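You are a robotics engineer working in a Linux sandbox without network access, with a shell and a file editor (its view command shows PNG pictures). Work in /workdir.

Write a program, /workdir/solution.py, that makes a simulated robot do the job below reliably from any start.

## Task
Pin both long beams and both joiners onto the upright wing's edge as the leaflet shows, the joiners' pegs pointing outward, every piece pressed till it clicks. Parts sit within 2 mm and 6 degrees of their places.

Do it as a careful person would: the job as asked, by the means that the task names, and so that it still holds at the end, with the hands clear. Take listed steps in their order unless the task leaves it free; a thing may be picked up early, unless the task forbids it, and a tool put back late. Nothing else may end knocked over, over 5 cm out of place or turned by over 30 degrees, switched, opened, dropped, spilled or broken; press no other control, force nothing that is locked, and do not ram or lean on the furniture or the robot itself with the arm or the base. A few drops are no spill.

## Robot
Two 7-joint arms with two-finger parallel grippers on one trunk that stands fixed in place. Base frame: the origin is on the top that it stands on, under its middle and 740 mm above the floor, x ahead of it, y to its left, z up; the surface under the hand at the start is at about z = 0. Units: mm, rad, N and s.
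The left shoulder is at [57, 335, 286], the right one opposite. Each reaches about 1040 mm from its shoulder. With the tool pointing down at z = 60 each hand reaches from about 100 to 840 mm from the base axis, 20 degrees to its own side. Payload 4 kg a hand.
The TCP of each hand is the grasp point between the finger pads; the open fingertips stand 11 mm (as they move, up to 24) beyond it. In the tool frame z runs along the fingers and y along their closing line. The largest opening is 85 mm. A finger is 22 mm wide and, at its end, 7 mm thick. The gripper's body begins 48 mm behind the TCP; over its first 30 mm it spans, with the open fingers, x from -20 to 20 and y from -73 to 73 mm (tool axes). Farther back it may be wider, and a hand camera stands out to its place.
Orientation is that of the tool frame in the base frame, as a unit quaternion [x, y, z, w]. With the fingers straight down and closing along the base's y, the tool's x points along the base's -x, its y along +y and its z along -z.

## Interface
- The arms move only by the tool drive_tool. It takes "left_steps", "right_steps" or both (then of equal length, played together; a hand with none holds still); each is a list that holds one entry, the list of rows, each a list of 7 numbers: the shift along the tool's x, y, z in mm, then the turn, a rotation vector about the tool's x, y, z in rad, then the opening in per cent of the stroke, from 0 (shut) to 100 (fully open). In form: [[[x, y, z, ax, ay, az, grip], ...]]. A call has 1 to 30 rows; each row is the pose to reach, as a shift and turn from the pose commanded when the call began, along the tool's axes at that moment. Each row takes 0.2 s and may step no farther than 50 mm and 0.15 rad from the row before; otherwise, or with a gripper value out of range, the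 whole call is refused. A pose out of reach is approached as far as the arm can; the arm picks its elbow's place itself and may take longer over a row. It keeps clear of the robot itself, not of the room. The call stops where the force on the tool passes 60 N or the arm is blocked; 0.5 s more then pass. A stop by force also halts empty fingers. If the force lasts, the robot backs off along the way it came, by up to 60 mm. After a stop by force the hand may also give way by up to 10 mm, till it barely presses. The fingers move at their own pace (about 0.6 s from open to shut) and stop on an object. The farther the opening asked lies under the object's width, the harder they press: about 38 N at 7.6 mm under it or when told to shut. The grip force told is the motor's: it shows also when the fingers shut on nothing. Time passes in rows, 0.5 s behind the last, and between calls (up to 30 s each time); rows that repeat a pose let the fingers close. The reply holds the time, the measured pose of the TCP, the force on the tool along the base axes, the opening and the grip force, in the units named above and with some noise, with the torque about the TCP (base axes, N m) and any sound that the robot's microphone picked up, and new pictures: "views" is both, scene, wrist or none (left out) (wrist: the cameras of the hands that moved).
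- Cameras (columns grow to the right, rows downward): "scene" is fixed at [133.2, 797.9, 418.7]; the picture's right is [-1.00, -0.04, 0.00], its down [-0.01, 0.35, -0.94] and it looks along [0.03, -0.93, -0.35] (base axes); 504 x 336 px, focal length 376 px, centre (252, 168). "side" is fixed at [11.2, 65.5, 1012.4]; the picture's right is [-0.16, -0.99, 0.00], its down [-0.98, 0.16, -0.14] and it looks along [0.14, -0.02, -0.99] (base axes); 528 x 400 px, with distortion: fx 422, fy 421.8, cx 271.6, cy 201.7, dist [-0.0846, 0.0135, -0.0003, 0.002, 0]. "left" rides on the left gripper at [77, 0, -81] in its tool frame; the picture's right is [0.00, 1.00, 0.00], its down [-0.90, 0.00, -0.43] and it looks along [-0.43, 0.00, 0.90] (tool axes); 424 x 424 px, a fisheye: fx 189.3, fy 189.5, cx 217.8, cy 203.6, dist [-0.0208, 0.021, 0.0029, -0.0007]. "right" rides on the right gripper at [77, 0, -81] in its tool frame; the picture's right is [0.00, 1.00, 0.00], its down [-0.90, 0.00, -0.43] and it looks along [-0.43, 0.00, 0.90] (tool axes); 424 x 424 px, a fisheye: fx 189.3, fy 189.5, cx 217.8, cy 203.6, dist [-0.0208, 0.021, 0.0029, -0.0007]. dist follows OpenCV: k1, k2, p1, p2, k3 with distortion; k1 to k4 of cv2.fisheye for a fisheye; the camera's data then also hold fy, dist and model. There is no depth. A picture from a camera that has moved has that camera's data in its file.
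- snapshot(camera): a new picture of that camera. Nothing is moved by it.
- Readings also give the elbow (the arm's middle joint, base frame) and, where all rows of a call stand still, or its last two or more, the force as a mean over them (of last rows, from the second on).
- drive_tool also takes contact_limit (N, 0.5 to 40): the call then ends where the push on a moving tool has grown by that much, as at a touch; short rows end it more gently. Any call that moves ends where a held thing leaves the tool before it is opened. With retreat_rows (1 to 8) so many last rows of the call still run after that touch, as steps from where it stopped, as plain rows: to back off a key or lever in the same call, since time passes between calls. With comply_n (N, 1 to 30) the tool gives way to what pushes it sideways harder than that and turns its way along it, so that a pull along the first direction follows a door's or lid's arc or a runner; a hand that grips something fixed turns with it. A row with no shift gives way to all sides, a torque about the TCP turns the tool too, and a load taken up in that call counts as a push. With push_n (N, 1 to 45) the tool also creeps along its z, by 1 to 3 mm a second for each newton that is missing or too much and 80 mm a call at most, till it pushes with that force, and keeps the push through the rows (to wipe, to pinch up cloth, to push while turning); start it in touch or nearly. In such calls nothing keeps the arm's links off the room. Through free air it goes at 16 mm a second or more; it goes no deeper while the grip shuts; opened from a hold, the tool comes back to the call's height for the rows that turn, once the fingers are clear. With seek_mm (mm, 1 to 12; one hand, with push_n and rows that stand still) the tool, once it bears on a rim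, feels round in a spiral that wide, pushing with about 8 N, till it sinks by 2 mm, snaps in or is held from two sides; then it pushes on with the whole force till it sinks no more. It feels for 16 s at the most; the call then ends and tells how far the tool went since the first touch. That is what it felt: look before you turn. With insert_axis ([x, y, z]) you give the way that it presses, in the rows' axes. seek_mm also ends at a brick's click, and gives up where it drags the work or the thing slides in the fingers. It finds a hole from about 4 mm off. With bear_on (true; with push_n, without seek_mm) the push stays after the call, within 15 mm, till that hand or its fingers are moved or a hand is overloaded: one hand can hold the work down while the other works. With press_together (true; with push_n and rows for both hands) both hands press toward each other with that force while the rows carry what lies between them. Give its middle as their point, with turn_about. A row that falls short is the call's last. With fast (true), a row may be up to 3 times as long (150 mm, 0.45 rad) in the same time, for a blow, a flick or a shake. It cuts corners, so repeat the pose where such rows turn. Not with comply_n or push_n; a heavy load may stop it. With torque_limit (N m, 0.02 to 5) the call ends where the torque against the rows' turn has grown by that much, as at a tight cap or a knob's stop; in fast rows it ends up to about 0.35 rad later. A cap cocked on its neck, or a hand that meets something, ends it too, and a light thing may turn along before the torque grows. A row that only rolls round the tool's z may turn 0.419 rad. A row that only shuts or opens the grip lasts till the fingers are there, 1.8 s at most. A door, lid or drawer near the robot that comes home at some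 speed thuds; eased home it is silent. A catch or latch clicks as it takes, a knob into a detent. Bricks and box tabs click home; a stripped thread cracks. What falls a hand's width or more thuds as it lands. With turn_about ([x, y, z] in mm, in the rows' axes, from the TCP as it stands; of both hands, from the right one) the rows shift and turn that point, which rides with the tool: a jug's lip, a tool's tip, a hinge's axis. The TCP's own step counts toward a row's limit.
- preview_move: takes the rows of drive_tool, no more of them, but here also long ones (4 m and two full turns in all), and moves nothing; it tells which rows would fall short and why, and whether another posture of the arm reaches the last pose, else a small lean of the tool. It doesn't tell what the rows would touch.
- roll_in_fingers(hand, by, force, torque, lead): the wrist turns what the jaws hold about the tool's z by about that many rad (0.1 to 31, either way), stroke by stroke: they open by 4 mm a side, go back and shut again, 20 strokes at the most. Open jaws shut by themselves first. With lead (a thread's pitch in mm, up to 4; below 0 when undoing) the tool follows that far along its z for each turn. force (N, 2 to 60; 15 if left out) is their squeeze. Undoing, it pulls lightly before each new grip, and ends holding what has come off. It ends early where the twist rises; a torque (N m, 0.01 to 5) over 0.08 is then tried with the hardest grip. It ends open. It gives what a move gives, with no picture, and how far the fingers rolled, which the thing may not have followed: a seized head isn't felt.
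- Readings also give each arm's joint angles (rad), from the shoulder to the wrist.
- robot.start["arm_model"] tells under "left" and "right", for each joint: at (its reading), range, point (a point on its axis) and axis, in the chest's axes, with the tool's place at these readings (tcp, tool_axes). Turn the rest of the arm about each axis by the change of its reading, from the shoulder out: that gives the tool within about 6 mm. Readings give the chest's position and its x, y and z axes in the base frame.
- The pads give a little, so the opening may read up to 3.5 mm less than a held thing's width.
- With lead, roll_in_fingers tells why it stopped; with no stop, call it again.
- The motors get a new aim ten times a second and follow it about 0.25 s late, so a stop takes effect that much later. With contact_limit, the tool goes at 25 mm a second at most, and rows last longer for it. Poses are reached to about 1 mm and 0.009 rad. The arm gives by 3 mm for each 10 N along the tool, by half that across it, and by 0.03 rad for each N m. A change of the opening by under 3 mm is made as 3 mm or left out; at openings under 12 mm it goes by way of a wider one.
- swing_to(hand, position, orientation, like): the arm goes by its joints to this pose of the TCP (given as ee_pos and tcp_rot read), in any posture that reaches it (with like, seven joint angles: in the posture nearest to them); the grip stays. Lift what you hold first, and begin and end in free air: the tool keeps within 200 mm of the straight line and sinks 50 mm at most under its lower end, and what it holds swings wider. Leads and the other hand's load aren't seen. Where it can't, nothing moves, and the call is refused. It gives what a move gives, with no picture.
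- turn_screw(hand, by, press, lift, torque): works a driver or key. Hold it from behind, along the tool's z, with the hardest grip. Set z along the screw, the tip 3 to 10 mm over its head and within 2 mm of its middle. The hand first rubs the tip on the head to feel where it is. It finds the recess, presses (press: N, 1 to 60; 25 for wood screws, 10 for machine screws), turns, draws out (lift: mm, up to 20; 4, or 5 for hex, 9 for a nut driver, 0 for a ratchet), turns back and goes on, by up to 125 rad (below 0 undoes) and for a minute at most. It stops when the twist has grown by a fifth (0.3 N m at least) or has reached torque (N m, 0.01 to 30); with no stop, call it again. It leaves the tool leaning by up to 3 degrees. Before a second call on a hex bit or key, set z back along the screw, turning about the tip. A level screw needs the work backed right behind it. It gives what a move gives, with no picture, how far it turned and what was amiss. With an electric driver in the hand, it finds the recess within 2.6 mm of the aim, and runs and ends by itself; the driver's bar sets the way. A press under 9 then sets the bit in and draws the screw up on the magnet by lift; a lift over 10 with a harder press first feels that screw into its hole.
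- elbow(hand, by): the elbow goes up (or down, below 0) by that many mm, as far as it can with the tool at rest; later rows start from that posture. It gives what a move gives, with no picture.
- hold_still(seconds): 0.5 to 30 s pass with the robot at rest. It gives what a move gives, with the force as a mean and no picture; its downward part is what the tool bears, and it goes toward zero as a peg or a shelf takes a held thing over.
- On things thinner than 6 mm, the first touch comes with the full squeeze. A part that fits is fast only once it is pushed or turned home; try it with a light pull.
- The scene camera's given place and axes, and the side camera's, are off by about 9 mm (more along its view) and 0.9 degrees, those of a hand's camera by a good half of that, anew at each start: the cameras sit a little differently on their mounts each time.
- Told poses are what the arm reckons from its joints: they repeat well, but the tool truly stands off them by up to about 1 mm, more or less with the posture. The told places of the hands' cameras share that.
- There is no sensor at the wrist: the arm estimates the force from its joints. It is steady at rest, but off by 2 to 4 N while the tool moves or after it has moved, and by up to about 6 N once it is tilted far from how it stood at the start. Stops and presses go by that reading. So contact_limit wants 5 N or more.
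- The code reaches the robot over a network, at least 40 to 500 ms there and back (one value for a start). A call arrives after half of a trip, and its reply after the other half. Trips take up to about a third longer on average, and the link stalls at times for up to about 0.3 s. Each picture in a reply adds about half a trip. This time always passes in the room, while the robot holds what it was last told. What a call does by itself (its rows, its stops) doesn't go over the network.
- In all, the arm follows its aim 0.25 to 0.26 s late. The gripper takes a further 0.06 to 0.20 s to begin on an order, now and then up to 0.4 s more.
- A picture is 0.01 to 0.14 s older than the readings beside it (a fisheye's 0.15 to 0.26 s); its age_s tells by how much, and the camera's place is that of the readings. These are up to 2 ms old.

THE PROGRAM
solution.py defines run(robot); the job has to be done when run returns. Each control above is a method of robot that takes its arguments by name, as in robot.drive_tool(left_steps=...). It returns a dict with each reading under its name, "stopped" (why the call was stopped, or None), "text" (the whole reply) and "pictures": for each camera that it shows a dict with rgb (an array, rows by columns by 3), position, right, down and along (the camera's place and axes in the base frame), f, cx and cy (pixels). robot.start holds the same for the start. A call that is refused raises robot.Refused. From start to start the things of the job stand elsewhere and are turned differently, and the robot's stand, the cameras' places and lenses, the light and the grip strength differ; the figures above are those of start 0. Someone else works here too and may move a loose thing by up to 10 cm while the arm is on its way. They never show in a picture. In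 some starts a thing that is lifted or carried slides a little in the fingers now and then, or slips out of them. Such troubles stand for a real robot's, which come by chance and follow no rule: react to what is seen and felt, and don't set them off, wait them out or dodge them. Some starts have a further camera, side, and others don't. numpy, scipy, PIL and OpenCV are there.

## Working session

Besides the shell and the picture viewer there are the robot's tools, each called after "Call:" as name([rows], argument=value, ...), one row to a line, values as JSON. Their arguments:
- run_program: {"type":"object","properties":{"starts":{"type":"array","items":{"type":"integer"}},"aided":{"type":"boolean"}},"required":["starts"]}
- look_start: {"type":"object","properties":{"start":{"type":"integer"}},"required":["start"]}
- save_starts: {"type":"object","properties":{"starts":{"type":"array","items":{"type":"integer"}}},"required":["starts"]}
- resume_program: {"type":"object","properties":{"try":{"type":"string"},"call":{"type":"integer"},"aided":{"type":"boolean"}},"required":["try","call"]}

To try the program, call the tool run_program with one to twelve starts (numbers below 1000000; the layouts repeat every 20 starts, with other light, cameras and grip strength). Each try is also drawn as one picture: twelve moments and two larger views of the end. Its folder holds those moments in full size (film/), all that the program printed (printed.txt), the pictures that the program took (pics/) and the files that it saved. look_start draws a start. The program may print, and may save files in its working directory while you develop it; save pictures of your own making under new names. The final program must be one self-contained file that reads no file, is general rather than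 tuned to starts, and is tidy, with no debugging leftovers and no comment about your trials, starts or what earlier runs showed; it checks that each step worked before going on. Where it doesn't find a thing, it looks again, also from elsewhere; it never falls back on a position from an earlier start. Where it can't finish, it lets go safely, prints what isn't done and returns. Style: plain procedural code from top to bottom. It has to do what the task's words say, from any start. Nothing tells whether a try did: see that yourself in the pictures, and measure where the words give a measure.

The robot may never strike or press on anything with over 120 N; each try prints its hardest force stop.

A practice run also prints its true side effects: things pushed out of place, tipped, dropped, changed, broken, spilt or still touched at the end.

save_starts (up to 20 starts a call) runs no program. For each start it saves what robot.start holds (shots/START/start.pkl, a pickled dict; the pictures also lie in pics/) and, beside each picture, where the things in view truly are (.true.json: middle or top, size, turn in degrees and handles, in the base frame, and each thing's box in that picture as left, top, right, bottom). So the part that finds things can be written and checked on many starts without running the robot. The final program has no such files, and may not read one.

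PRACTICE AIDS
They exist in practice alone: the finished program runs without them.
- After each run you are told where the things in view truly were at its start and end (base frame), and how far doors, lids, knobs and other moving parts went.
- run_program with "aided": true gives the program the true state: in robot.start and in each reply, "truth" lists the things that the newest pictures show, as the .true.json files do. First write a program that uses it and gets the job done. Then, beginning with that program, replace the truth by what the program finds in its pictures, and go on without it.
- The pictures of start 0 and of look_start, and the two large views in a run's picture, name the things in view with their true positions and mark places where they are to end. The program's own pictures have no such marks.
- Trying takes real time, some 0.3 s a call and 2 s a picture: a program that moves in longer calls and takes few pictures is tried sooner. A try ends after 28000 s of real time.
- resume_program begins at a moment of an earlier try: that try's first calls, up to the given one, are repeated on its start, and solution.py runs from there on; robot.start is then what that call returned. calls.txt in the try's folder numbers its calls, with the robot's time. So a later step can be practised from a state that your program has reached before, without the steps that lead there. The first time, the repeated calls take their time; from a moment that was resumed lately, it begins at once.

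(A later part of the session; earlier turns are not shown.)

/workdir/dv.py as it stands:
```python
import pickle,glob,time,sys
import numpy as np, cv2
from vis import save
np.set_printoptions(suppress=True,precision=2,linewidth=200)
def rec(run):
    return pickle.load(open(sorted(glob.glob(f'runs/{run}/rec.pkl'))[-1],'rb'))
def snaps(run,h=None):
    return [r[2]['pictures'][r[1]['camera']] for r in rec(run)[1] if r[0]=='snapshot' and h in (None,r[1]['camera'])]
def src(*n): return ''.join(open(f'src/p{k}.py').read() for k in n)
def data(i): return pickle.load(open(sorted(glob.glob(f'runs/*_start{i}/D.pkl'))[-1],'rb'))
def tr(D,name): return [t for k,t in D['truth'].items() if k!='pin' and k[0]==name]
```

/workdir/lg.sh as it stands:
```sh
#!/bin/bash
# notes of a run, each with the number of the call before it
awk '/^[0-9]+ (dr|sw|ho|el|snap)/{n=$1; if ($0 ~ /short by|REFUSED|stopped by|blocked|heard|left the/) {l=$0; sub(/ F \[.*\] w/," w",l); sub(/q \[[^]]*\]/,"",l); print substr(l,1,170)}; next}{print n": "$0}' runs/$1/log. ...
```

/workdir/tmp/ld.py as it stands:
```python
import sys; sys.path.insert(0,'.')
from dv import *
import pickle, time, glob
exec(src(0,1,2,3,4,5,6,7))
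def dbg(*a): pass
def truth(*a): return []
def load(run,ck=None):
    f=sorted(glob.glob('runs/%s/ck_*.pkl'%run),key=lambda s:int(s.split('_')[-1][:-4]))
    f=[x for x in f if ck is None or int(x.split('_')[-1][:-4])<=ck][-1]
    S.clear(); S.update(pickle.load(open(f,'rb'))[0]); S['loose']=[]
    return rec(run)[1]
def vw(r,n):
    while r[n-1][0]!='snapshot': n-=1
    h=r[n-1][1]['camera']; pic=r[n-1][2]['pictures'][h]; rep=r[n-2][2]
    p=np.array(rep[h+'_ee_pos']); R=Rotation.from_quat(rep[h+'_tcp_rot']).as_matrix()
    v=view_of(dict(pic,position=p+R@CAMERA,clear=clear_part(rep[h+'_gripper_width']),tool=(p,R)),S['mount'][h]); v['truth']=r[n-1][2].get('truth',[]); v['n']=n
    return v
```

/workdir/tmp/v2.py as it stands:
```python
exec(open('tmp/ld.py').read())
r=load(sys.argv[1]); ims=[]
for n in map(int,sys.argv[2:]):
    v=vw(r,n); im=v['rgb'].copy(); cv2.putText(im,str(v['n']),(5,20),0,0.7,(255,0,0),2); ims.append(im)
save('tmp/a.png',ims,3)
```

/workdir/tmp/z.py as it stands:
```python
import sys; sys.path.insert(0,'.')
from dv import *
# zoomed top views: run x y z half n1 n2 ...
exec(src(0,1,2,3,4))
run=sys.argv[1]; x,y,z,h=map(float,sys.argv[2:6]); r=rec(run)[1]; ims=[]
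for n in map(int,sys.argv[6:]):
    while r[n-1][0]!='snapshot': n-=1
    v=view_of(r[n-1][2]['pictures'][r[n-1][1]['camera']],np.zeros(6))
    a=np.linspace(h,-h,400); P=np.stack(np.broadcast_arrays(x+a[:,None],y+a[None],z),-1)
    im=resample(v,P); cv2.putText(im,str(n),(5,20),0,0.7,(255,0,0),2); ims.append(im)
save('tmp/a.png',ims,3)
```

```bash
cd /workdir; ./lg.sh 044_start21 | awk '/===== the left joiner/{f=1} f' | grep -v "fits\|rough\|beam tray" | cut -c1-200 | head -120
```

```text
961: CK ===== the left joiner 961
967: edge [-0.2 -0.2 0. ] [200.2 -7.2 118. ] -90.2 0.7 0.69 0.69
976: joiner [ 274.8 -152.3 8. ] -296 0 0.13 True 0.46 [(J[276,-148,4],64,11)]
976: grip risk 0.00 side 64 pitch -10 open 16 [ 274. -153.9 27.3]
984: width 7.6
985: drop at [ 236. -283. 115.]
987: TROUBLE dropped on purpose
993: edge [-0.1 0.3 0. ] [200. -6.9 118. ] -90 0.7 0.68 0.68
1002: joiner [ 236.6 -298.4 12.5] -228 0 0.11 True 0.35 [(J[234,-295,9],132,169)]
1002: grip risk 0.45 side 84 pitch 0 open 24 [ 234.8 -291.9 29.7]
1008: touch True [ 0.4 -0.1 -0.8]
1011: width 7.2
1018: laid [ 360. -225. 1.]
1027: joiner [ 361. -218.2 8. ] 82.8 0 0.12 True 0.42 [(J[361,-214,4],82,169)]
1027: grip risk 0.00 side 83 pitch -10 open 16 [ 360.8 -219.9 27.3]
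1034: width 7.6
1036: held l joiner [10.7 -0.6 21.3] 87 170
1036: joiner turn [12.4 0.6 -4. ] 3.1 0.86 [4]
1040: down (0,0) [ 0.4 -0.1 -0.2] [-0.6 -1.7 1.5] 7.6
1054: pushed -11.2 [ 1.9 -1.2 -2.1] [-1.5 2.2 26. ] 7.6
1055: TROUBLE a part does not click
1064: laid [330. -90. 1.]
1071: edge [0.2 0.5 0. ] [200.2 -6.4 118. ] -90 0.69 0.68 0.68
1083: joiner [329.3 -85.3 16. ] -267.4 0 -0.07 True 0.94 [(J[330,-79,4],89,169)]
1083: joiner [329. -85.2 16. ] -270.2 0 0 False 0.93 [(J[330,-79,4],89,169)]
1083: grip risk 0.00 side 180 pitch 0 open 23 [321.5 -81. 33.8]
1089: odd width 0
1091: width 22.8
1101: joiner [330.3 -83.9 8. ] -270 0 0.13 True 0.47 [(J[330,-79,4],89,169)]
1101: grip risk 0.37 side 90 pitch -10 open 16 [330.3 -85.7 27.3]
1108: width 7.6
1115: laid [330. -90. 1.]
1124: joiner [330.1 -83.4 8. ] -267.2 0 0.13 True 0.43 [(J[329,-79,4],91,169)]
1124: grip risk 0.00 side 93 pitch -10 open 16 [330.2 -85.2 27.3]
1131: width 7.6
1133: held l joiner [11.4 -0.3 20.5] 86 170
1133: joiner turn [12.7 -1.6 -4. ] -8.2 0.87 [-7]
1138: down (0,0) [ 0.1 -0.3 6. ] [-0.7 0.1 0.7] 7.6
1159: pushed -10.8 [ 1.2 -1.6 -2.1] [-2. 1.4 26.3] 7.6
1160: TROUBLE a part does not click
1169: laid [330. -90. 1.]
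1176: edge [-0.1 -0.2 0. ] [200. -6.6 118. ] -89.6 0.68 0.67 0.67
1188: joiner [335.8 -87.8 8. ] -201 0 -0.17 True 0.97 [(J[331,-78,4],75,169)]
1188: joiner [329.5 -84.8 16. ] -286.2 0 -0.06 False 1.06 [(J[331,-78,4],75,169)]
1194: elbow 46 [ 0.6 1. -0.8 1.3 0.7 1.1 2.5]
1198: joiner [330.4 -82.8 8. ] -288 0 0.07 True 0.63 [(J[331,-78,4],75,169)]
1198: grip risk 0.00 side -108 pitch 10 open 16 [329.8 -84.5 27.3]
1205: width 7.6
1207: held l joiner [-11.3 0.6 21.7] 69 175
1207: joiner turn [14.8 -0.6 -4. ] -3.1 0.79 [-3]
1212: down (0,0) [ 0.3 -0.6 0.2] [-0.9 -1.7 2.3] 7.6
1224: pushed -9.7 [ 0.7 -0.8 -1.1] [-2.4 2.6 25.4] 7.6
1225: TROUBLE a part does not click
1234: laid [330. -90. 1.]
1240: edge [0. 0.1 0. ] [200.1 -6.5 118. ] -90 0.72 0.72 0.71
1252: joiner [331.2 -85.2 16. ] -283 0 -0.1 True 0.91 [(J[333,-79,4],72,169)]
1252: joiner [331. -85.3 16. ] -286.2 0 -0.01 False 0.96 [(J[333,-79,4],72,169)]
1252: grip risk 0.00 side 164 pitch 0 open 23 [324.9 -79.2 33.8]
1258: odd width 0
1260: width 22.8
1267: elbow 58 [ 1.5 1. 0.9 1.4 -0.8 1.1 -1.7]
1271: joiner [332.2 -83.7 8. ] 72.4 0 0.12 True 0.45 [(J[333,-79,4],72,169)]
1271: grip risk 0.39 side 72 pitch -10 open 16 [331.7 -85.4 27.3]
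1278: width 7.2
1285: laid [330. -90. 1.]
1294: joiner [332.3 -83.5 8. ] 72.4 0 0.12 True 0.43 [(J[333,-79,4],72,169)]
1294: grip risk 0.00 side 72 pitch -10 open 16 [331.8 -85.2 27.3]
1301: width 7.6
1303: held l joiner [10.1 -0.2 20.8] 67 170
1303: joiner turn [11.6 -1. -4. ] -5.1 0.85 [-5]
1308: down (0,0) [ 0.5 -0.3 0.3] [-0.9 -0.2 2.7] 7.6
1322: pushed -11.2 [ 1.2 -0.9 -2.4] [-1.7 4.2 25.5] 7.6
1323: TROUBLE a part does not click
1332: laid [330. -90. 1.]
1339: edge [-0.1 0.2 0. ] [200. -6.3 118. ] -90 0.71 0.7 0.7
1353: joiner [329.8 -89.6 8. ] -290.2 0 -0.2 True 1.68 [(J[333,-80,4],72,169)]
1353: joiner [331.2 -85.6 16. ] -285.4 0 -0.03 False 1.11 [(J[333,-80,4],72,169)]
1363: joiner [332.7 -84. 8. ] 73 0 0.11 True 0.41 [(J[333,-80,4],72,169)]
1363: grip risk 0.00 side 73 pitch -10 open 16 [332.1 -85.7 27.3]
1370: width 7.6
1372: held l joiner [10.6 -0.5 20.3] 66 170
1372: joiner turn [11.9 -1.1 -4. ] -5.6 0.84 [-7]
1377: down (0,0) [-0.4 -0. 0.3] [-0.5 0.2 1.6] 7.6
1391: pushed -11.1 [ 1.1 -1.3 -2.4] [-1.7 2.2 26.4] 7.6
1392: TROUBLE a part does not click
1401: laid [330. -90. 1.]
1408: edge [ 0.1 -0.1 0. ] [200.1 -6.4 118. ] -89.9 0.67 0.67 0.67
1420: joiner [329.5 -88.6 8. ] 68.2 0 -0.15 True 1.61 [(J[333,-79,4],72,169)]
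1420: joiner [330.9 -85.1 16. ] -289.4 0 0.01 False 1.18 [(J[333,-79,4],72,169)]
1420: grip risk 0.00 side 161 pitch 0 open 23 [325.2 -78.6 33.8]
1426: odd width 0
1428: width 22.8
1428: elbow 54 [ 0.5 0.9 -0.8 1.7 0.8 1. 1.8]
1436: elbow 50 [ 1.5 1. 0.9 1.4 -0.8 1.1 -1.7]
1440: joiner [332.9 -83.4 8. ] 71.6 0 0.13 True 0.36 [(J[333,-79,4],72,169)]
1440: grip risk 0.38 side 72 pitch -10 open 16 [332.3 -85.1 27.3]
1447: width 7.6
1454: laid [330. -90. 1.]
1463: joiner [332.7 -83.3 8. ] 68.4 0 0.12 True 0.38 [(J[333,-79,4],68,169)]
1463: grip risk 0.00 side 68 pitch -10 open 16 [332. -84.9 27.3]
1470: width 7.6
1472: held l joiner [10.4 0.1 21.3] 60 170
1472: joiner turn [12.4 -1.8 -4. ] -9.2 0.84 [-8]
1477: down (0,0) [ 0.4 -0.7 0.1] [-0.4 -0.7 1.5] 7.6
1491: pushed -11.1 [ 0.9 -1.7 -2.1] [-0.8 2.9 24.3] 7.6
1492: TROUBLE a part does not click
1501: laid [330. -90. 1.]
1509: edge [ 0.1 -0.1 0. ] [200.2 -6.5 118. ] -90 0.7 0.69 0.69
1521: joiner [328.3 -88.8 8. ] -288.2 0 -0.18 True 1.78 [(J[331,-79,4],76,169)]
1521: joiner [329.7 -84.4 12.5] -286.2 0 -0.01 False 1.18 [(J[331,-79,4],76,169)]
1521: grip risk 0.00 side 164 pitch 0 open 23 [323.7 -78.3 30.3]
1527: odd width 0
1529: width 22.8
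1529: elbow 53 [ 0.5 0.9 -0.8 1.7 0.8 0.9 1.8]
1537: elbow 47 [ 1.5 1. 0.8 1.5 -0.8 1.1 -1.7]
1541: joiner [333.4 -74.4 8. ] 77 0 0.13 True 0.42 [(J[333,-70,4],76,169)]
1541: grip risk 0.35 side -103 pitch 35 open 16 [335.5 -65.4 27.7]
1541: reseat -0.13 [ 1.3 0.8 0.3 1.6 -0.3 0.8 -2.1] [ 0.6 0.7 0. 2.1 -1.4 0.6 2.5] False
1541: low swing 150
1550: width 7.6
```

```bash
cd /workdir; ./lg.sh 044_start21 | awk '/===== the left joiner/{f=1} f' | grep -v "fits\|rough\|beam tray" | cut -c1-200 | tail -n +120; for r in 21 26 28 31; do echo == $r; ./lg.sh 044_start$r | grep -E "CK|held l (joiner|long beam)|pushed|snap|drop at|joiner turn" | awk '/lower beam|joiner|upper beam/{f=1} /short pin/{f=0} f' | cut -c1-130; done
```

```text
1550: width 7.6
1557: laid [330. -90. 1.]
1564: elbow 100 [ 1.6 1.1 1.2 1.4 -1. 1.3 -1.6]
1568: joiner [331.1 -83. 8. ] 68 0 0.13 True 0.42 [(J[332,-79,4],69,169)]
1568: grip risk 0.00 side 68 pitch -10 open 16 [330.4 -84.6 27.3]
1575: width 7.6
1577: held l joiner [10.7 -1. 20.8] 74 170
1577: joiner turn [13. 0.8 -4. ] 4.1 0.88 [6]
1582: down (0,0) [-0.3 -0.9 0.1] [0.6 1.3 2.2] 7.6
1597: pushed -12.1 [ 1. -1.7 -1.8] [-2.2 3.2 26.2] 7.6
1598: TROUBLE a part does not click
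1607: laid [330. -90. 1.]
1614: edge [-0.3 0.1 0. ] [200. -6.4 118. ] -90.2 0.7 0.69 0.69
1626: joiner [329.3 -83. 8. ] -271.4 0 -0.07 True 1.07 [(J[329,-78,4],89,169)]
1626: joiner [329.2 -83.6 8. ] -272.8 0 0.01 False 1.22 [(J[329,-78,4],89,169)]
1626: grip risk 0.00 side 177 pitch 0 open 23 [321.9 -79. 25.8]
1633: width 16.4
1633: elbow 53 [ 0.5 0.9 -0.8 1.7 0.8 0.9 1.5]
1634: reseat -0.27 [ 0.8 0.7 -0.3 1.7 0.3 0.7 2. ] [ 0.5 1. 0. 2.5 -2.3 1.2 -2.9] True
1634: low swing 210
1646: laid [315. -75. 1.]
1646: elbow 69 [-0. 1.1 -0.7 2.5 -2.7 0.8 -2.3]
1659: joiner [308.6 -64.7 8. ] 16.6 0 -0.1 True 1.16 [(J[312,-62,3],-179,90)]
1659: joiner [316.6 -62.7 8. ] 182.6 0 0.05 False 0.87 [(J[312,-62,3],-179,90)]
1659: grip risk 0.00 side -87 pitch 0 open 23 [312.7 -70.4 25.8]
1666: width 16
1666: reseat -0.25 [ 0.8 0.7 -0.3 1.7 0.3 0.7 0.3] [ 0.5 0.9 0. 2.4 -2.2 1.1 -2.9] True
1666: low swing 210
1677: laid [315. -75. 1.]
1677: elbow 95 [-0.1 1.2 -0.8 2.4 -2.7 0.6 -2.1]
1689: joiner [316.9 -67.3 8. ] -168.2 0 0.12 True 0.3 [(J[313,-68,4],-169,11)]
1689: grip risk 0.00 side 12 pitch 10 open 16 [318.6 -66.9 27.3]
1697: width 7.6
1699: held l joiner [-10.1 -1.3 20.6] -171 8
1699: joiner turn [14.3 -0.3 -4. ] -1.5 0.88 [-3]
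1704: down (0,0) [-0.6 -0.3 0.3] [-1.1 0.7 3.1] 7.6
1712 drL 3385 2 [200.6,56.5,134.7] w 7.6 q heard: snap
1712: pushed -6.4 [ 0.3 -0.1 -1.3] [-2. 3. 15.4] 7.6
1715: ## All ten pieces have clicked home.
== 21
477: CK ===== the lower beam 477
501: drop at [ 264. -204. 122.]
543 drL 1061 2 [200.6,29.1,128] w 7.2 q heard: snap
543: pushed -9.2 [ 0.2 -0.3 0.1] [-2.1 4.3 23.6] 7.2
546: CK ===== the right joiner 546
569: drop at [ 271. -165. 86.]
596: held l joiner [-3.7 -0.8 21.6] -96 0
596: joiner turn [ 8.5 1. -4. ] 5.1 0.37 [0]
613 drL 1186 2 [201,-75.4,127.8] w 7.2 q heard: snap
613: pushed -7.4 [ 0.9 -0.9 0. ] [-1.1 0.4 15.1] 7.2
803: CK ===== the upper beam 803
852: drop at [ 218. -300. 97.]
929: pushed 6.4 [0.5 0.1 6.4] [-1.7 -0.5 0.2] 7.2
933: pushed 7.8 [ 0. -1.9 7.8] [-1.4 -0.5 1.5] 7.2
937: pushed 7.2 [-0.5 1.1 7.2] [ 0.2 -1.2 1.8] 7.2
941: pushed 7.7 [-0.3 -0.2 7.7] [-1.1 -1.2 0.9] 7.2
958 drL 1997 2 [200.9,-18.7,135.7] w 7.2 q heard: snap
958: pushed -9.1 [ 0.7 0.3 -0.1] [-2. 4.7 22.2] 7.2
961: CK ===== the left joiner 961
985: drop at [ 236. -283. 115.]
1036: held l joiner [10.7 -0.6 21.3] 87 170
1036: joiner turn [12.4 0.6 -4. ] 3.1 0.86 [4]
1054: pushed -11.2 [ 1.9 -1.2 -2.1] [-1.5 2.2 26. ] 7.6
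1133: held l joiner [11.4 -0.3 20.5] 86 170
1133: joiner turn [12.7 -1.6 -4. ] -8.2 0.87 [-7]
1159: pushed -10.8 [ 1.2 -1.6 -2.1] [-2. 1.4 26.3] 7.6
1207: held l joiner [-11.3 0.6 21.7] 69 175
1207: joiner turn [14.8 -0.6 -4. ] -3.1 0.79 [-3]
1224: pushed -9.7 [ 0.7 -0.8 -1.1] [-2.4 2.6 25.4] 7.6
1303: held l joiner [10.1 -0.2 20.8] 67 170
1303: joiner turn [11.6 -1. -4. ] -5.1 0.85 [-5]
1322: pushed -11.2 [ 1.2 -0.9 -2.4] [-1.7 4.2 25.5] 7.6
1372: held l joiner [10.6 -0.5 20.3] 66 170
1372: joiner turn [11.9 -1.1 -4. ] -5.6 0.84 [-7]
1391: pushed -11.1 [ 1.1 -1.3 -2.4] [-1.7 2.2 26.4] 7.6
1472: held l joiner [10.4 0.1 21.3] 60 170
1472: joiner turn [12.4 -1.8 -4. ] -9.2 0.84 [-8]
1491: pushed -11.1 [ 0.9 -1.7 -2.1] [-0.8 2.9 24.3] 7.6
1577: held l joiner [10.7 -1. 20.8] 74 170
1577: joiner turn [13. 0.8 -4. ] 4.1 0.88 [6]
1597: pushed -12.1 [ 1. -1.7 -1.8] [-2.2 3.2 26.2] 7.6
1699: held l joiner [-10.1 -1.3 20.6] -171 8
1699: joiner turn [14.3 -0.3 -4. ] -1.5 0.88 [-3]
1712 drL 3385 2 [200.6,56.5,134.7] w 7.6 q heard: snap
1712: pushed -6.4 [ 0.3 -0.1 -1.3] [-2. 3. 15.4] 7.6
== 26
465: CK ===== the lower beam 465
490: drop at [ 309. -132. 122.]
532 drL 1006 2 [250.1,79.8,127.3] w 7 q heard: snap
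532: pushed -8.3 [ 0.4 -0.7 -0.3] [-0.3 1.3 25.5] 7
535: CK ===== the right joiner 535
558: drop at [253. -94. 76.]
587: held l joiner [ 4. -0.5 22. ] -90 0
587: joiner turn [12.5 -0.3 -4. ] -1.5 0.91 [1]
600 drL 1115 2 [250,-23.9,127.7] w 7 q heard: snap
600: pushed -6.4 [ 0.6 -0.6 -0.2] [ 0.1 -0.4 16.9] 7
808: CK ===== the upper beam 808
994: drop at [ 251. -221. 82.]
1040 drL 2290 2 [250.3,29.3,135.4] w 7 q heard: snap
1040: pushed -11.2 [ 1.2 -0.7 -0.9] [ 1.7 1.9 27.3] 7
1043: CK ===== the left joiner 1043
1147: drop at [245. -91. 75.]
1203: held l joiner [ 9.5 -0.7 22.2] -123 9
1203: joiner turn [14.3 -0.7 -4. ] -3.6 0.85 [-2]
1214 drL 2611 2 [250.9,112.1,137.4] w 7.4 q heard: snap
1214: pushed -4 [ 1.7 -0.4 -0.4] [ 2. -0.7 14.6] 7.4
== 28
647: CK ===== the lower beam 647
671: drop at [ 274. -218. 87.]
718: pushed 15.6 [-0.3 0.5 15.6] [-0.3 1.6 -1. ] 7.3
739 drL 1507 2 [250.8,78.8,127.7] w 7.3 q heard: snap
739: pushed -7.1 [ 0.5 -0.9 -0.1] [-0.6 5.1 18. ] 7.3
742: CK ===== the right joiner 742
765: drop at [ 317. -141. 103.]
791: held l joiner [ 4.1 0. 22.1] -89 1
791: joiner turn [13.3 0.1 -4. ] 0.5 0.95 [1]
805 drL 1624 2 [250.5,-24.7,127.6] w 7.3 q heard: snap
805: pushed -7.2 [ 0.6 0.1 -0.1] [-2.1 5.7 17.6] 7.3
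990: CK ===== the upper beam 990
1014: drop at [ 217. -100. 124.]
1068: pushed -14.3 [ 1.4 -1.6 -1.5] [-2.7 6.2 32.5] 7.3
1127: pushed -13.6 [ 1.6 -0.6 -0.8] [ 0. 7.4 32. ] 7.3
1187 drL 2579 2 [251.5,30.9,135.7] w 7.3 q heard: snap
1187: pushed -8.9 [ 0.8 -0.9 -0.2] [-2.1 3.1 20.3] 7.3
1190: CK ===== the left joiner 1190
== 31
635: CK ===== the lower beam 635
658: drop at [ 238. -239. 126.]
700 drL 1269 2 [200.4,-70,127.8] w 7.2 q heard: snap
700: pushed -8.3 [ 0.3 0.2 -0.1] [-1.7 5. 18.6] 7.2
703: CK ===== the right joiner 703
726: drop at [ 267. -295. 85.]
755: held l joiner [ 4.2 -0.4 22. ] -90 0
755: joiner turn [12.3 0.1 -4. ] 0.5 0.84 [0]
770 drL 1373 2 [200.1,-174.6,127.8] w 7.2 q heard: snap
770: pushed -8 [ 0.3 -0.3 -0.1] [ 0.4 5.8 16.8] 7.2
935: CK ===== the upper beam 935
959: drop at [ 252. -291. 111.]
1001 drL 1832 2 [200.3,-118.6,133.8] w 7.2 q heard: snap
1001: pushed -9.7 [ 0.3 -0.8 -2.1] [ 0. 2.3 16. ] 7.2
1004: CK ===== the left joiner 1004
1038: drop at [ 205. -346. 119.]
```

```bash
cd /workdir; for r in 21 26 28 31 25; do echo == $r; ./lg.sh 044_start$r | grep -E "CK|: beam \[|pushed|drop at|TROUBLE|laid" | awk '/lower beam [0-9]*$/&&!/pin/{f=1} /upper beam/{f=1} /CK.*(pin|joiner)/{f=0} f' | cut -c1-150; done
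```

```text
== 21
477: CK ===== the lower beam 477
493: beam [ 265.6 -275.1 20. ] -96.6 0 0.18 True 0.74 [(B[265,-275,16],-97,0)]
501: drop at [ 264. -204. 122.]
503: TROUBLE dropped on purpose
518: beam [ 225.9 -270.8 20. ] -96.6 0 0.19 True 0.9 [(B[226,-271,16],-97,0),('beam tray',[229,-271,7],-96,0)]
543: pushed -9.2 [ 0.2 -0.3 0.1] [-2.1 4.3 23.6] 7.2
803: CK ===== the upper beam 803
819: beam [ 264.3 -220.2 17.4] -94.5 -4 0.13 True 0.62 [(B[264,-220,15],-94,3)]
833: laid [ 330. -120. 1.]
842: beam [ 328.8 -126.8 8. ] -94.9 0 0.13 True 0.62 [(B[328,-127,4],-95,0)]
852: drop at [ 218. -300. 97.]
854: TROUBLE dropped on purpose
870: beam [ 218.3 -294.9 17.6] -87.7 -4 0.1 True 0.88 [(B[218,-295,15],92,6)]
884: laid [ 330. -120. 1.]
893: beam [ 316.4 -128.2 10.7] -148 -4 0.03 True 0.92 [(B[316,-129,8],32,4)]
907: laid [ 330. -120. 1.]
916: beam [ 334. -117.4 8. ] -148.1 0 0.13 True 0.61 [(B[334,-118,4],32,0)]
929: pushed 6.4 [0.5 0.1 6.4] [-1.7 -0.5 0.2] 7.2
933: pushed 7.8 [ 0. -1.9 7.8] [-1.4 -0.5 1.5] 7.2
937: pushed 7.2 [-0.5 1.1 7.2] [ 0.2 -1.2 1.8] 7.2
941: pushed 7.7 [-0.3 -0.2 7.7] [-1.1 -1.2 0.9] 7.2
958: pushed -9.1 [ 0.7 0.3 -0.1] [-2. 4.7 22.2] 7.2
== 26
465: CK ===== the lower beam 465
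482: beam [ 316. -209.8 20. ] -90.4 0 0.21 True 0.75 [(B[317,-210,16],-90,0)]
490: drop at [ 309. -132. 122.]
492: TROUBLE dropped on purpose
508: beam [ 275.7 -209.6 20. ] -90.4 0 0.2 True 0.65 [(B[277,-210,16],-90,0),('beam tray',[280,-210,7],-90,0)]
532: pushed -8.3 [ 0.4 -0.7 -0.3] [-0.3 1.3 25.5] 7
808: CK ===== the upper beam 808
825: beam [ 350.8 -152.5 44. ] -37.9 0 -0.32 True 1.1 []
825: beam [ 341.9 -145.9 16. ] -37.9 0 0.14 False 1 [(B[343,-146,13],-38,90)]
839: laid [ 120. -150. 1.]
851: beam [ 103.7 -150.8 8. ] -156.1 0 -0.31 True 1.03 [(B[122,-150,4],23,90)]
851: beam [ 121.9 -150.1 8. ] -156.9 0 0.17 False 1.01 [(B[122,-150,4],23,90)]
868: laid [ 120. -150. 1.]
885: beam [ 138.5 -109.7 8. ] -15.6 0 -0.33 True 1.09 [(B[130,-114,4],-16,90)]
885: beam [ 130.7 -114.1 8. ] -15.6 0 0.18 False 1.01 [(B[130,-114,4],-16,90)]
899: laid [ 120. -135. 1.]
910: beam [ 132.7 -173.8 18.5] -151.2 -8 -0.33 True 0.99 [(B[139,-180,4],30,90)]
910: beam [ 138.6 -179.4 8. ] -150 0 0.18 False 1 [(B[139,-180,4],30,90)]
926: laid [ 120. -150. 1.]
938: beam [ 142.7 -147.5 8. ] -19.4 0 -0.55 True 0.97 []
938: beam [ 140.7 -137.2 8. ] -10.4 0 -0.55 False 0.99 []
948: beam [ 133.2 -248.3 8. ] -26.1 0 0.14 True 0.56 [(B[134,-248,4],-26,180)]
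965: laid [ 120. -150. 1.]
986: beam [ 85.1 -132.6 8. ] -26.1 0 0.18 True 0.64 []
994: drop at [ 251. -221. 82.]
996: TROUBLE dropped on purpose
1012: beam [ 245.8 -224.1 12.5] -58.7 0 0.18 True 0.41 [(B[246,-224,9],-59,180)]
1040: pushed -11.2 [ 1.2 -0.7 -0.9] [ 1.7 1.9 27.3] 7
== 28
647: CK ===== the lower beam 647
663: beam [ 316.4 -210.9 20. ] -90.6 0 0.16 True 0.82 [(B[316,-210,16],-90,0)]
671: drop at [ 274. -218. 87.]
673: TROUBLE dropped on purpose
689: beam [ 276.1 -210.8 20. ] -90.6 0 0.15 True 0.76 [(B[277,-210,16],-90,0),('beam tray',[280,-210,7],-90,0)]
704: beam [ 276.1 -210.8 20. ] -90.6 0 0.15 True 0.8 [(B[277,-210,16],-90,0),('beam tray',[280,-210,7],-90,0)]
718: pushed 15.6 [-0.3 0.5 15.6] [-0.3 1.6 -1. ] 7.3
739: pushed -7.1 [ 0.5 -0.9 -0.1] [-0.6 5.1 18. ] 7.3
990: CK ===== the upper beam 990
1006: beam [ 304.2 -230.6 20. ] -76.1 0 0.11 True 1.23 [(B[305,-230,16],-76,180)]
1014: drop at [ 217. -100. 124.]
1016: TROUBLE dropped on purpose
1036: beam [ 215.8 -115.8 16. ] -92.8 0 0.09 True 0.51 [(B[217,-99,13],-93,179)]
1068: pushed -14.3 [ 1.4 -1.6 -1.5] [-2.7 6.2 32.5] 7.3
1069: TROUBLE a part does not click
1078: laid [ 120. -135. 1.]
1097: beam [ 140.7 -108.5 8. ] -129.9 0 0.01 True 0.41 [(B[130,-120,4],-130,180)]
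1127: pushed -13.6 [ 1.6 -0.6 -0.8] [ 0. 7.4 32. ] 7.3
1128: TROUBLE a part does not click
1137: laid [ 120. -135. 1.]
1164: beam [ 109.7 -146.9 8. ] -130.5 0 0.09 True 0.74 [(B[110,-146,4],-130,180)]
1187: pushed -8.9 [ 0.8 -0.9 -0.2] [-2.1 3.1 20.3] 7.3
== 31
635: CK ===== the lower beam 635
650: beam [ 266.4 -359.8 20. ] -90.6 0 0.24 True 0.73 [(B[266,-360,16],-90,0)]
658: drop at [ 238. -239. 126.]
660: TROUBLE dropped on purpose
676: beam [ 226.2 -359.7 20. ] -90.4 0 0.23 True 0.75 [(B[226,-360,16],-90,0),('beam tray',[230,-360,7],-90,0)]
700: pushed -8.3 [ 0.3 0.2 -0.1] [-1.7 5. 18.6] 7.2
935: CK ===== the upper beam 935
951: beam [ 251.2 -274.6 16. ] -70.5 0 0.02 True 0.56 [(B[246,-260,13],-70,1)]
959: drop at [ 252. -291. 111.]
961: TROUBLE dropped on purpose
977: beam [ 257.8 -273.4 16. ] -109.1 0 0.13 True 0.71 [(B[258,-273,13],-109,3)]
1001: pushed -9.7 [ 0.3 -0.8 -2.1] [ 0. 2.3 16. ] 7.2
== 25
816: CK ===== the lower beam 816
831: beam [ 262.9 -345.6 20. ] -99.9 0 0.22 True 0.84 [(B[264,-346,16],-100,0)]
839: drop at [ 152. -177. 142.]
841: TROUBLE dropped on purpose
856: beam [ 223.3 -339.3 20. ] -99.9 0 0.21 True 0.93 [(B[224,-339,16],-100,0),('beam tray',[228,-340,7],-99,0)]
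878: pushed -7.9 [ 1. -1. -0.5] [-0.6 4.6 18.4] 7
```

```bash
cd /workdir; ./lg.sh 040_start101 | awk '/===== the left joiner/{f=1} f' | grep -v "fits\|rough\|beam tray" | cut -c1-200 | head -40; ./lg.sh 044_start28 | awk -F: '$1>=1025 && $1<=1037 || $1>=1085 && $1<=1098' | cut -c1-200; grep -h "^edge" runs/04[024]*/log.txt runs/03[56]*/log.txt | awk '{d=$NF-$(NF-1); if (d>0.02) print}' 
```

```text
750: CK ===== the left joiner 750
756: edge [-0.1 -0.3 0. ] [200. -5.9 118. ] -90 0.78 0.77 0.77
765: joiner [ 207.1 -231.1 12.5] -101.6 0.02 True 0.85 [(J[206,-236,8],-101,90)]
765: joiner [ 206.9 -231.9 12.5] -101.2 0.12 False 1.02 [(J[206,-236,8],-101,90)]
765: grip risk 0.00 side -11 pitch 0 open 23 [ 213.5 -237.5 30.3]
772: width 16
772: reseat -0.23 [ 1.1 0.9 -0.4 1.3 0.4 1. -1.4] [ 0.4 0.9 0. 2.4 -2. 1.1 -2.9] True
784: laid [315. -60. 1.]
784: TROUBLE the joiner does not come to lie where and as it can be taken
784: reseat -0.01 [-0.3 1.3 -1. 2.4 0.3 -0.4 1.2] [1.1 0.3 0. 2.1 0. 0.8 0.4] False
794: edge [-0.2 0. 0. ] [199.8 -5.9 118. ] -90 0.78 0.77 0.77
818: joiner [318. -49.3 8. ] -175.6 0.16 True 0.26 [(J[314,-49,4],-179,11)]
818: grip risk 0.00 side 4 pitch 11 open 16 [313.3 -49.6 25.4]
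826: width 7.7
831: down (0,0) [-0.1 -0.5 0.7] [ 1.7 -2.1 3.8] 7.7
849: pushed -14.3 [ 1. -1. -4.1] [-0.8 4.3 25. ] 7
850: TROUBLE a part does not click
859: laid [450. 375. 1.]
867: edge [ 0.1 -0.2 0. ] [199.9 -6.1 118. ] -90 0.77 0.76 0.76
913: joiner [448.2 374.6 8. ] -266.2 0.15 True 0.3 [(J[448,379,4],92,11)]
913: grip risk 0.00 side 94 pitch -11 open 16 [447.9 379.3 25.4]
922: width 7.7
926: down (0,0) [-0. -0.1 0.3] [0.8 1.5 4.8] 7.7
932 drL 1649 2 [200.6,62.2,136.7] w 7.7 q heard: snap
932: pushed -5 [ 0.8 -0.5 -1.2] [ 0.1 1.8 14. ] 7.7
935: ## All ten pieces have clicked home.
1027: beam tray (array([ 280.54160921,-210.8341009 ,9. ]),(-90)) 0.89 [('beam tray',[280,-210,7],-90,0)]
1027: fits True [0.3,0.3,0.29,0.35,0.27] 5
1027: rough [ 216.6 -107.9 16. ] -90 -0.27
1027: fits False [0.48,0.49,0.49,0.53,0.48] 5
1027: rough [ 217.6 -100.9 16. ] -93 -0.17
1030: beam tray (array([ 280.54160921,-210.3341009 ,9. ]),(-90)) 0.79 [('beam tray',[280,-210,7],-90,0)]
1030: fits True [0.51,0.6,0.5,0.63,0.28] 5
1030: rough [ 217.4 -107. 16. ] -93 0.01
1036: fits True [0.41,0.56,0.31,0.68,0.18] 5
1036: fits True [0.17,0.17,0.17,0.16,0.18] 161
1036: fits True [0.71] 1
1036: beam [ 215.8 -115.8 16. ] -92.8 0 0.09 True 0.51 [(B[217,-99,13],-93,179)]
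1036: grip risk 0.00 side -93 pitch 0 open 16 [ 215.8 -115.8 33.8]
1087: beam tray (array([ 280.54160921,-210.8341009 ,9. ]),(-90)) 0.9 [('beam tray',[280,-210,7],-90,0)]
1087: fits True [0.29,0.29,0.29,0.29,0.26] 5
1087: rough [ 213.1 -181.9 20. ] -91.5 -0.33
1087: fits False [0.36,0.37,0.42,0.41,0.33] 5
1087: rough [ 270.1 -307.9 8. ] -180 -0.28
1090: beam tray (array([ 280.54160921,-210.3341009 ,9. ]),(-90)) 0.82 [('beam tray',[280,-210,7],-90,0)]
1090: fits True [0.32,0.43,0.53,0.37,0.26] 5
1090: rough [152.7 -97.3 8. ] -130.5 -0.09
1097: fits True [0.13,0.35,0.61,0.2,0.1] 5
1097: fits True [0.2,0.18,0.18,0.15,0.13] 161
1097: fits True [0.63] 1
1097: beam [ 140.7 -108.5 8. ] -129.9 0 0.01 True 0.41 [(B[130,-120,4],-130,180)]
1097: grip risk 0.00 side -130 pitch 0 open 16 [ 140.7 -108.5 25.8]
1097: elbow 54 [ 0.8 0.9 -0.8 1.6 0.8 0.9 1.4]
edge [0.  0.2 0. ] [ 199.9 -106.6  110. ] -90.0 0.6 0.59 0.63
edge [-0.1  0.   0. ] [ 199.8 -106.6  110. ] -90.0 0.6 0.61 0.63
edge [-0.2  0.4  0. ] [ 199.7 -106.2  110. ] -89.6 0.61 0.61 0.64
edge [0.3 0.1 0. ] [ 199.9 -106.1  110. ] -90.0 0.59 0.57 0.61
edge [ 0.  -0.2  0. ] [ 200.  -106.3  110. ] -89.8 0.6 0.6 0.62
edge [0.  0.3 0. ] [250.5 -55.3 110. ] -90.0 0.64 0.63 0.65
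edge [-7.7 -0.6  0. ] [242.7 -56.  118. ] -91.4 0.74 0.28 0.7
edge [-0.5  0.   0. ] [250.4  43.3 110. ] -90.0 0.62 0.62 0.66
edge [ 0.4 -0.1  0. ] [250.8  43.2 110. ] -90.0 0.63 0.62 0.64
edge [ 0.  16.4  0. ] [250.8  59.6 110. ] -90.0 0.66 0.61 0.66
edge [1.5 4.3 0. ] [252.2  98.6 102. ] -91.0 0.28 0.28 0.33
edge [1.1 4.5 0. ] [251.8  98.8 102. ] -90.6 0.31 0.3 0.32
edge [ 0.8 -3.3  0. ] [251.5  91.  102. ] -89.2 0.3 0.3 0.4
edge [1.3 4.8 0. ] [252.   99.1 102. ] -90.6 0.3 0.29 0.32
edge [1.4 4.7 0. ] [252.1  99.  102. ] -90.6 0.3 0.29 0.32
edge [ 0.6 -4.4  0. ] [251.3  89.9 102. ] -89.0 0.29 0.3 0.37
edge [1.5 4.3 0. ] [252.2  98.6 102. ] -90.6 0.32 0.31 0.33
edge [ 0.1 -4.7  0. ] [250.8  89.6 102. ] -89.6 0.28 0.28 0.32
edge [1.1 4.6 0. ] [251.8  98.9 102. ] -89.6 0.3 0.3 0.36
edge [1.4 4.5 0. ] [252.1  98.8 102. ] -90.6 0.29 0.29 0.32
edge [1.1 5.  0. ] [251.8  99.3 102. ] -90.6 0.29 0.29 0.32
edge [ 1.3 -1.1  0. ] [252.   93.2 102. ] -90.0 0.29 0.29 0.37
edge [1.3 4.4 0. ] [252.   98.7 102. ] -90.6 0.28 0.27 0.32
edge [ 0.  -4.9  0. ] [250.7  89.4 102. ] -89.6 0.3 0.3 0.32
edge [ 0.1 -3.6  0. ] [250.8  90.7 102. ] -89.6 0.28 0.28 0.34
edge [ 0.2 -4.   0. ] [250.9  90.3 102. ] -89.0 0.29 0.29 0.38
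edge [1.5 4.3 0. ] [252.2  98.6 102. ] -90.6 0.3 0.3 0.32
edge [1.5 4.5 0. ] [252.2  98.8 102. ] -90.6 0.29 0.29 0.33
edge [ 0.5 -3.   0. ] [251.2  91.3 102. ] -89.6 0.31 0.3 0.34
edge [ 0.2 -4.   0. ] [250.9  90.3 102. ] -89.6 0.28 0.28 0.32
edge [ 0.  -4.5  0. ] [250.7  89.8 102. ] -89.6 0.29 0.29 0.31
edge [1.2 4.2 0. ] [251.9  98.5 102. ] -90.6 0.3 0.29 0.32
edge [ 0.6 -3.8  0. ] [251.3  90.5 102. ] -89.2 0.3 0.3 0.37
edge [1.4 5.1 0. ] [252.1  99.4 102. ] -90.6 0.29 0.29 0.32
edge [1.  4.2 0. ] [251.7  98.5 102. ] -90.6 0.31 0.3 0.32
edge [1.1 4.5 0. ] [251.8  98.8 102. ] -90.6 0.31 0.3 0.32
edge [ 1.8 -0.3  0. ] [252.5  94.  102. ] -90.9 0.28 0.28 0.37
edge [1.1 4.6 0. ] [251.8  98.9 102. ] -90.2 0.31 0.3 0.32
edge [1.4 4.4 0. ] [252.1  98.7 102. ] -90.6 0.29 0.28 0.32
edge [1.6 4.5 0. ] [252.3  98.8 102. ] -91.0 0.28 0.28 0.31
edge [1. 5. 0.] [251.7  99.3 102. ] -89.6 0.29 0.29 0.37
edge [-4.  -2.1  0. ] [196. -58. 110.] -88.6 0.55 0.55 0.69
edge [0.1 0.2 0. ] [196.1 -57.8 110. ] -88.6 0.59 0.58 0.71
edge [0.2 0.  0. ] [196.3 -57.8 110. ] -88.5 0.55 0.55 0.69
edge [-0.4  0.4  0. ] [195.9 -57.4 110. ] -88.6 0.57 0.56 0.7
edge [ 0.  -0.1  0. ] [195.9 -57.5 110. ] -88.5 0.59 0.58 0.7
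edge [ 0.1 -0.2  0. ] [196.  -57.7 110. ] -88.6 0.58 0.58 0.69
edge [0.3 0.1 0. ] [196.3 -57.6 110. ] -88.6 0.57 0.56 0.68
edge [-0.4  0.   0. ] [195.9 -57.6 110. ] -88.6 0.57 0.57 0.7
edge [0.2 0.  0. ] [196.1 -57.6 110. ] -88.6 0.6 0.6 0.71
edge [ 0.5 -0.4  0. ] [ 199.8 -106.   110. ] -90.2 0.61 0.61 0.65
edge [0.1 0.3 0. ] [ 199.6 -105.7  110. ] -90.2 0.6 0.59 0.61
edge [-0.1 -0.1  0. ] [ 199.5 -105.8  110. ] -90.2 0.6 0.59 0.61
edge [ 0.  -0.2  0. ] [249.3 -55.1 110. ] -89.6 0.55 0.54 0.56
edge [0. 0. 0.] [ 199.6 -106.2  110. ] -90.2 0.61 0.61 0.64
edge [ 0.2 -0.1  0. ] [ 199.8 -106.3  110. ] -90.0 0.58 0.57 0.6
```

```bash
cd /workdir; ./lg.sh 044_start21 | awk -F: '$1>=1072 && $1<=1101' | cut -c1-200; python tmp/z.py 044_start21 330 -80 8 25 1080 1083 1098 1101 1185 1188; cp tmp/a.png tmp/b.png; python tmp/v2.py 044_start21 1074 1077 1080 1083 1098 1101
```

```text
1074: beam tray (array([ 230.86823685,-271.35053593,9. ]),(-96.14999999999999)) 0.93 [('beam tray',[231,-271,7],-96,0)]
1074: fits True [0.43,0.46,0.4,0.42,0.49] 5
1074: rough [ 267.9 -300.9 46. ] -190 -0.27
1074: fits False [0.49,0.51,0.46,0.48,0.55] 5
1074: rough [ 269.9 -238.9 46. ] -180 -0.27
1077: beam tray (array([ 231.36823685,-270.85053593,9. ]),(-96.14999999999999)) 0.85 [('beam tray',[231,-271,7],-96,0)]
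1077: fits True [0.68,0.66,0.68,0.67,0.76] 5
1077: rough [ 314.6 -102.2 46. ] -110 -0
1083: fits True [0.58,0.61,0.58,0.63,0.52] 5
1083: fits True [0.69] 1
1083: joiner [329.3 -85.3 16. ] -267.4 0 -0.07 True 0.94 [(J[330,-79,4],89,169)]
1083: fits False [0.74,0.75,0.72,0.78,0.61] 5
1083: fits False [0.82] 1
1083: joiner [329. -85.2 16. ] -270.2 0 0 False 0.93 [(J[330,-79,4],89,169)]
1083: grip risk 0.00 side 180 pitch 0 open 23 [321.5 -81. 33.8]
1089: odd width 0
1091: width 22.8
1094: fits True [0.68,0.68,0.72,0.68,0.64] 5
1094: rough [329. -83.2 8. ] -270 -0.04
1101: fits True [0.52,0.79,0.86,0.68,0.52] 5
1101: fits True [0.89] 1
1101: joiner [330.3 -83.9 8. ] -270 0 0.13 True 0.47 [(J[330,-79,4],89,169)]
1101: grip risk 0.37 side 90 pitch -10 open 16 [330.3 -85.7 27.3]
```

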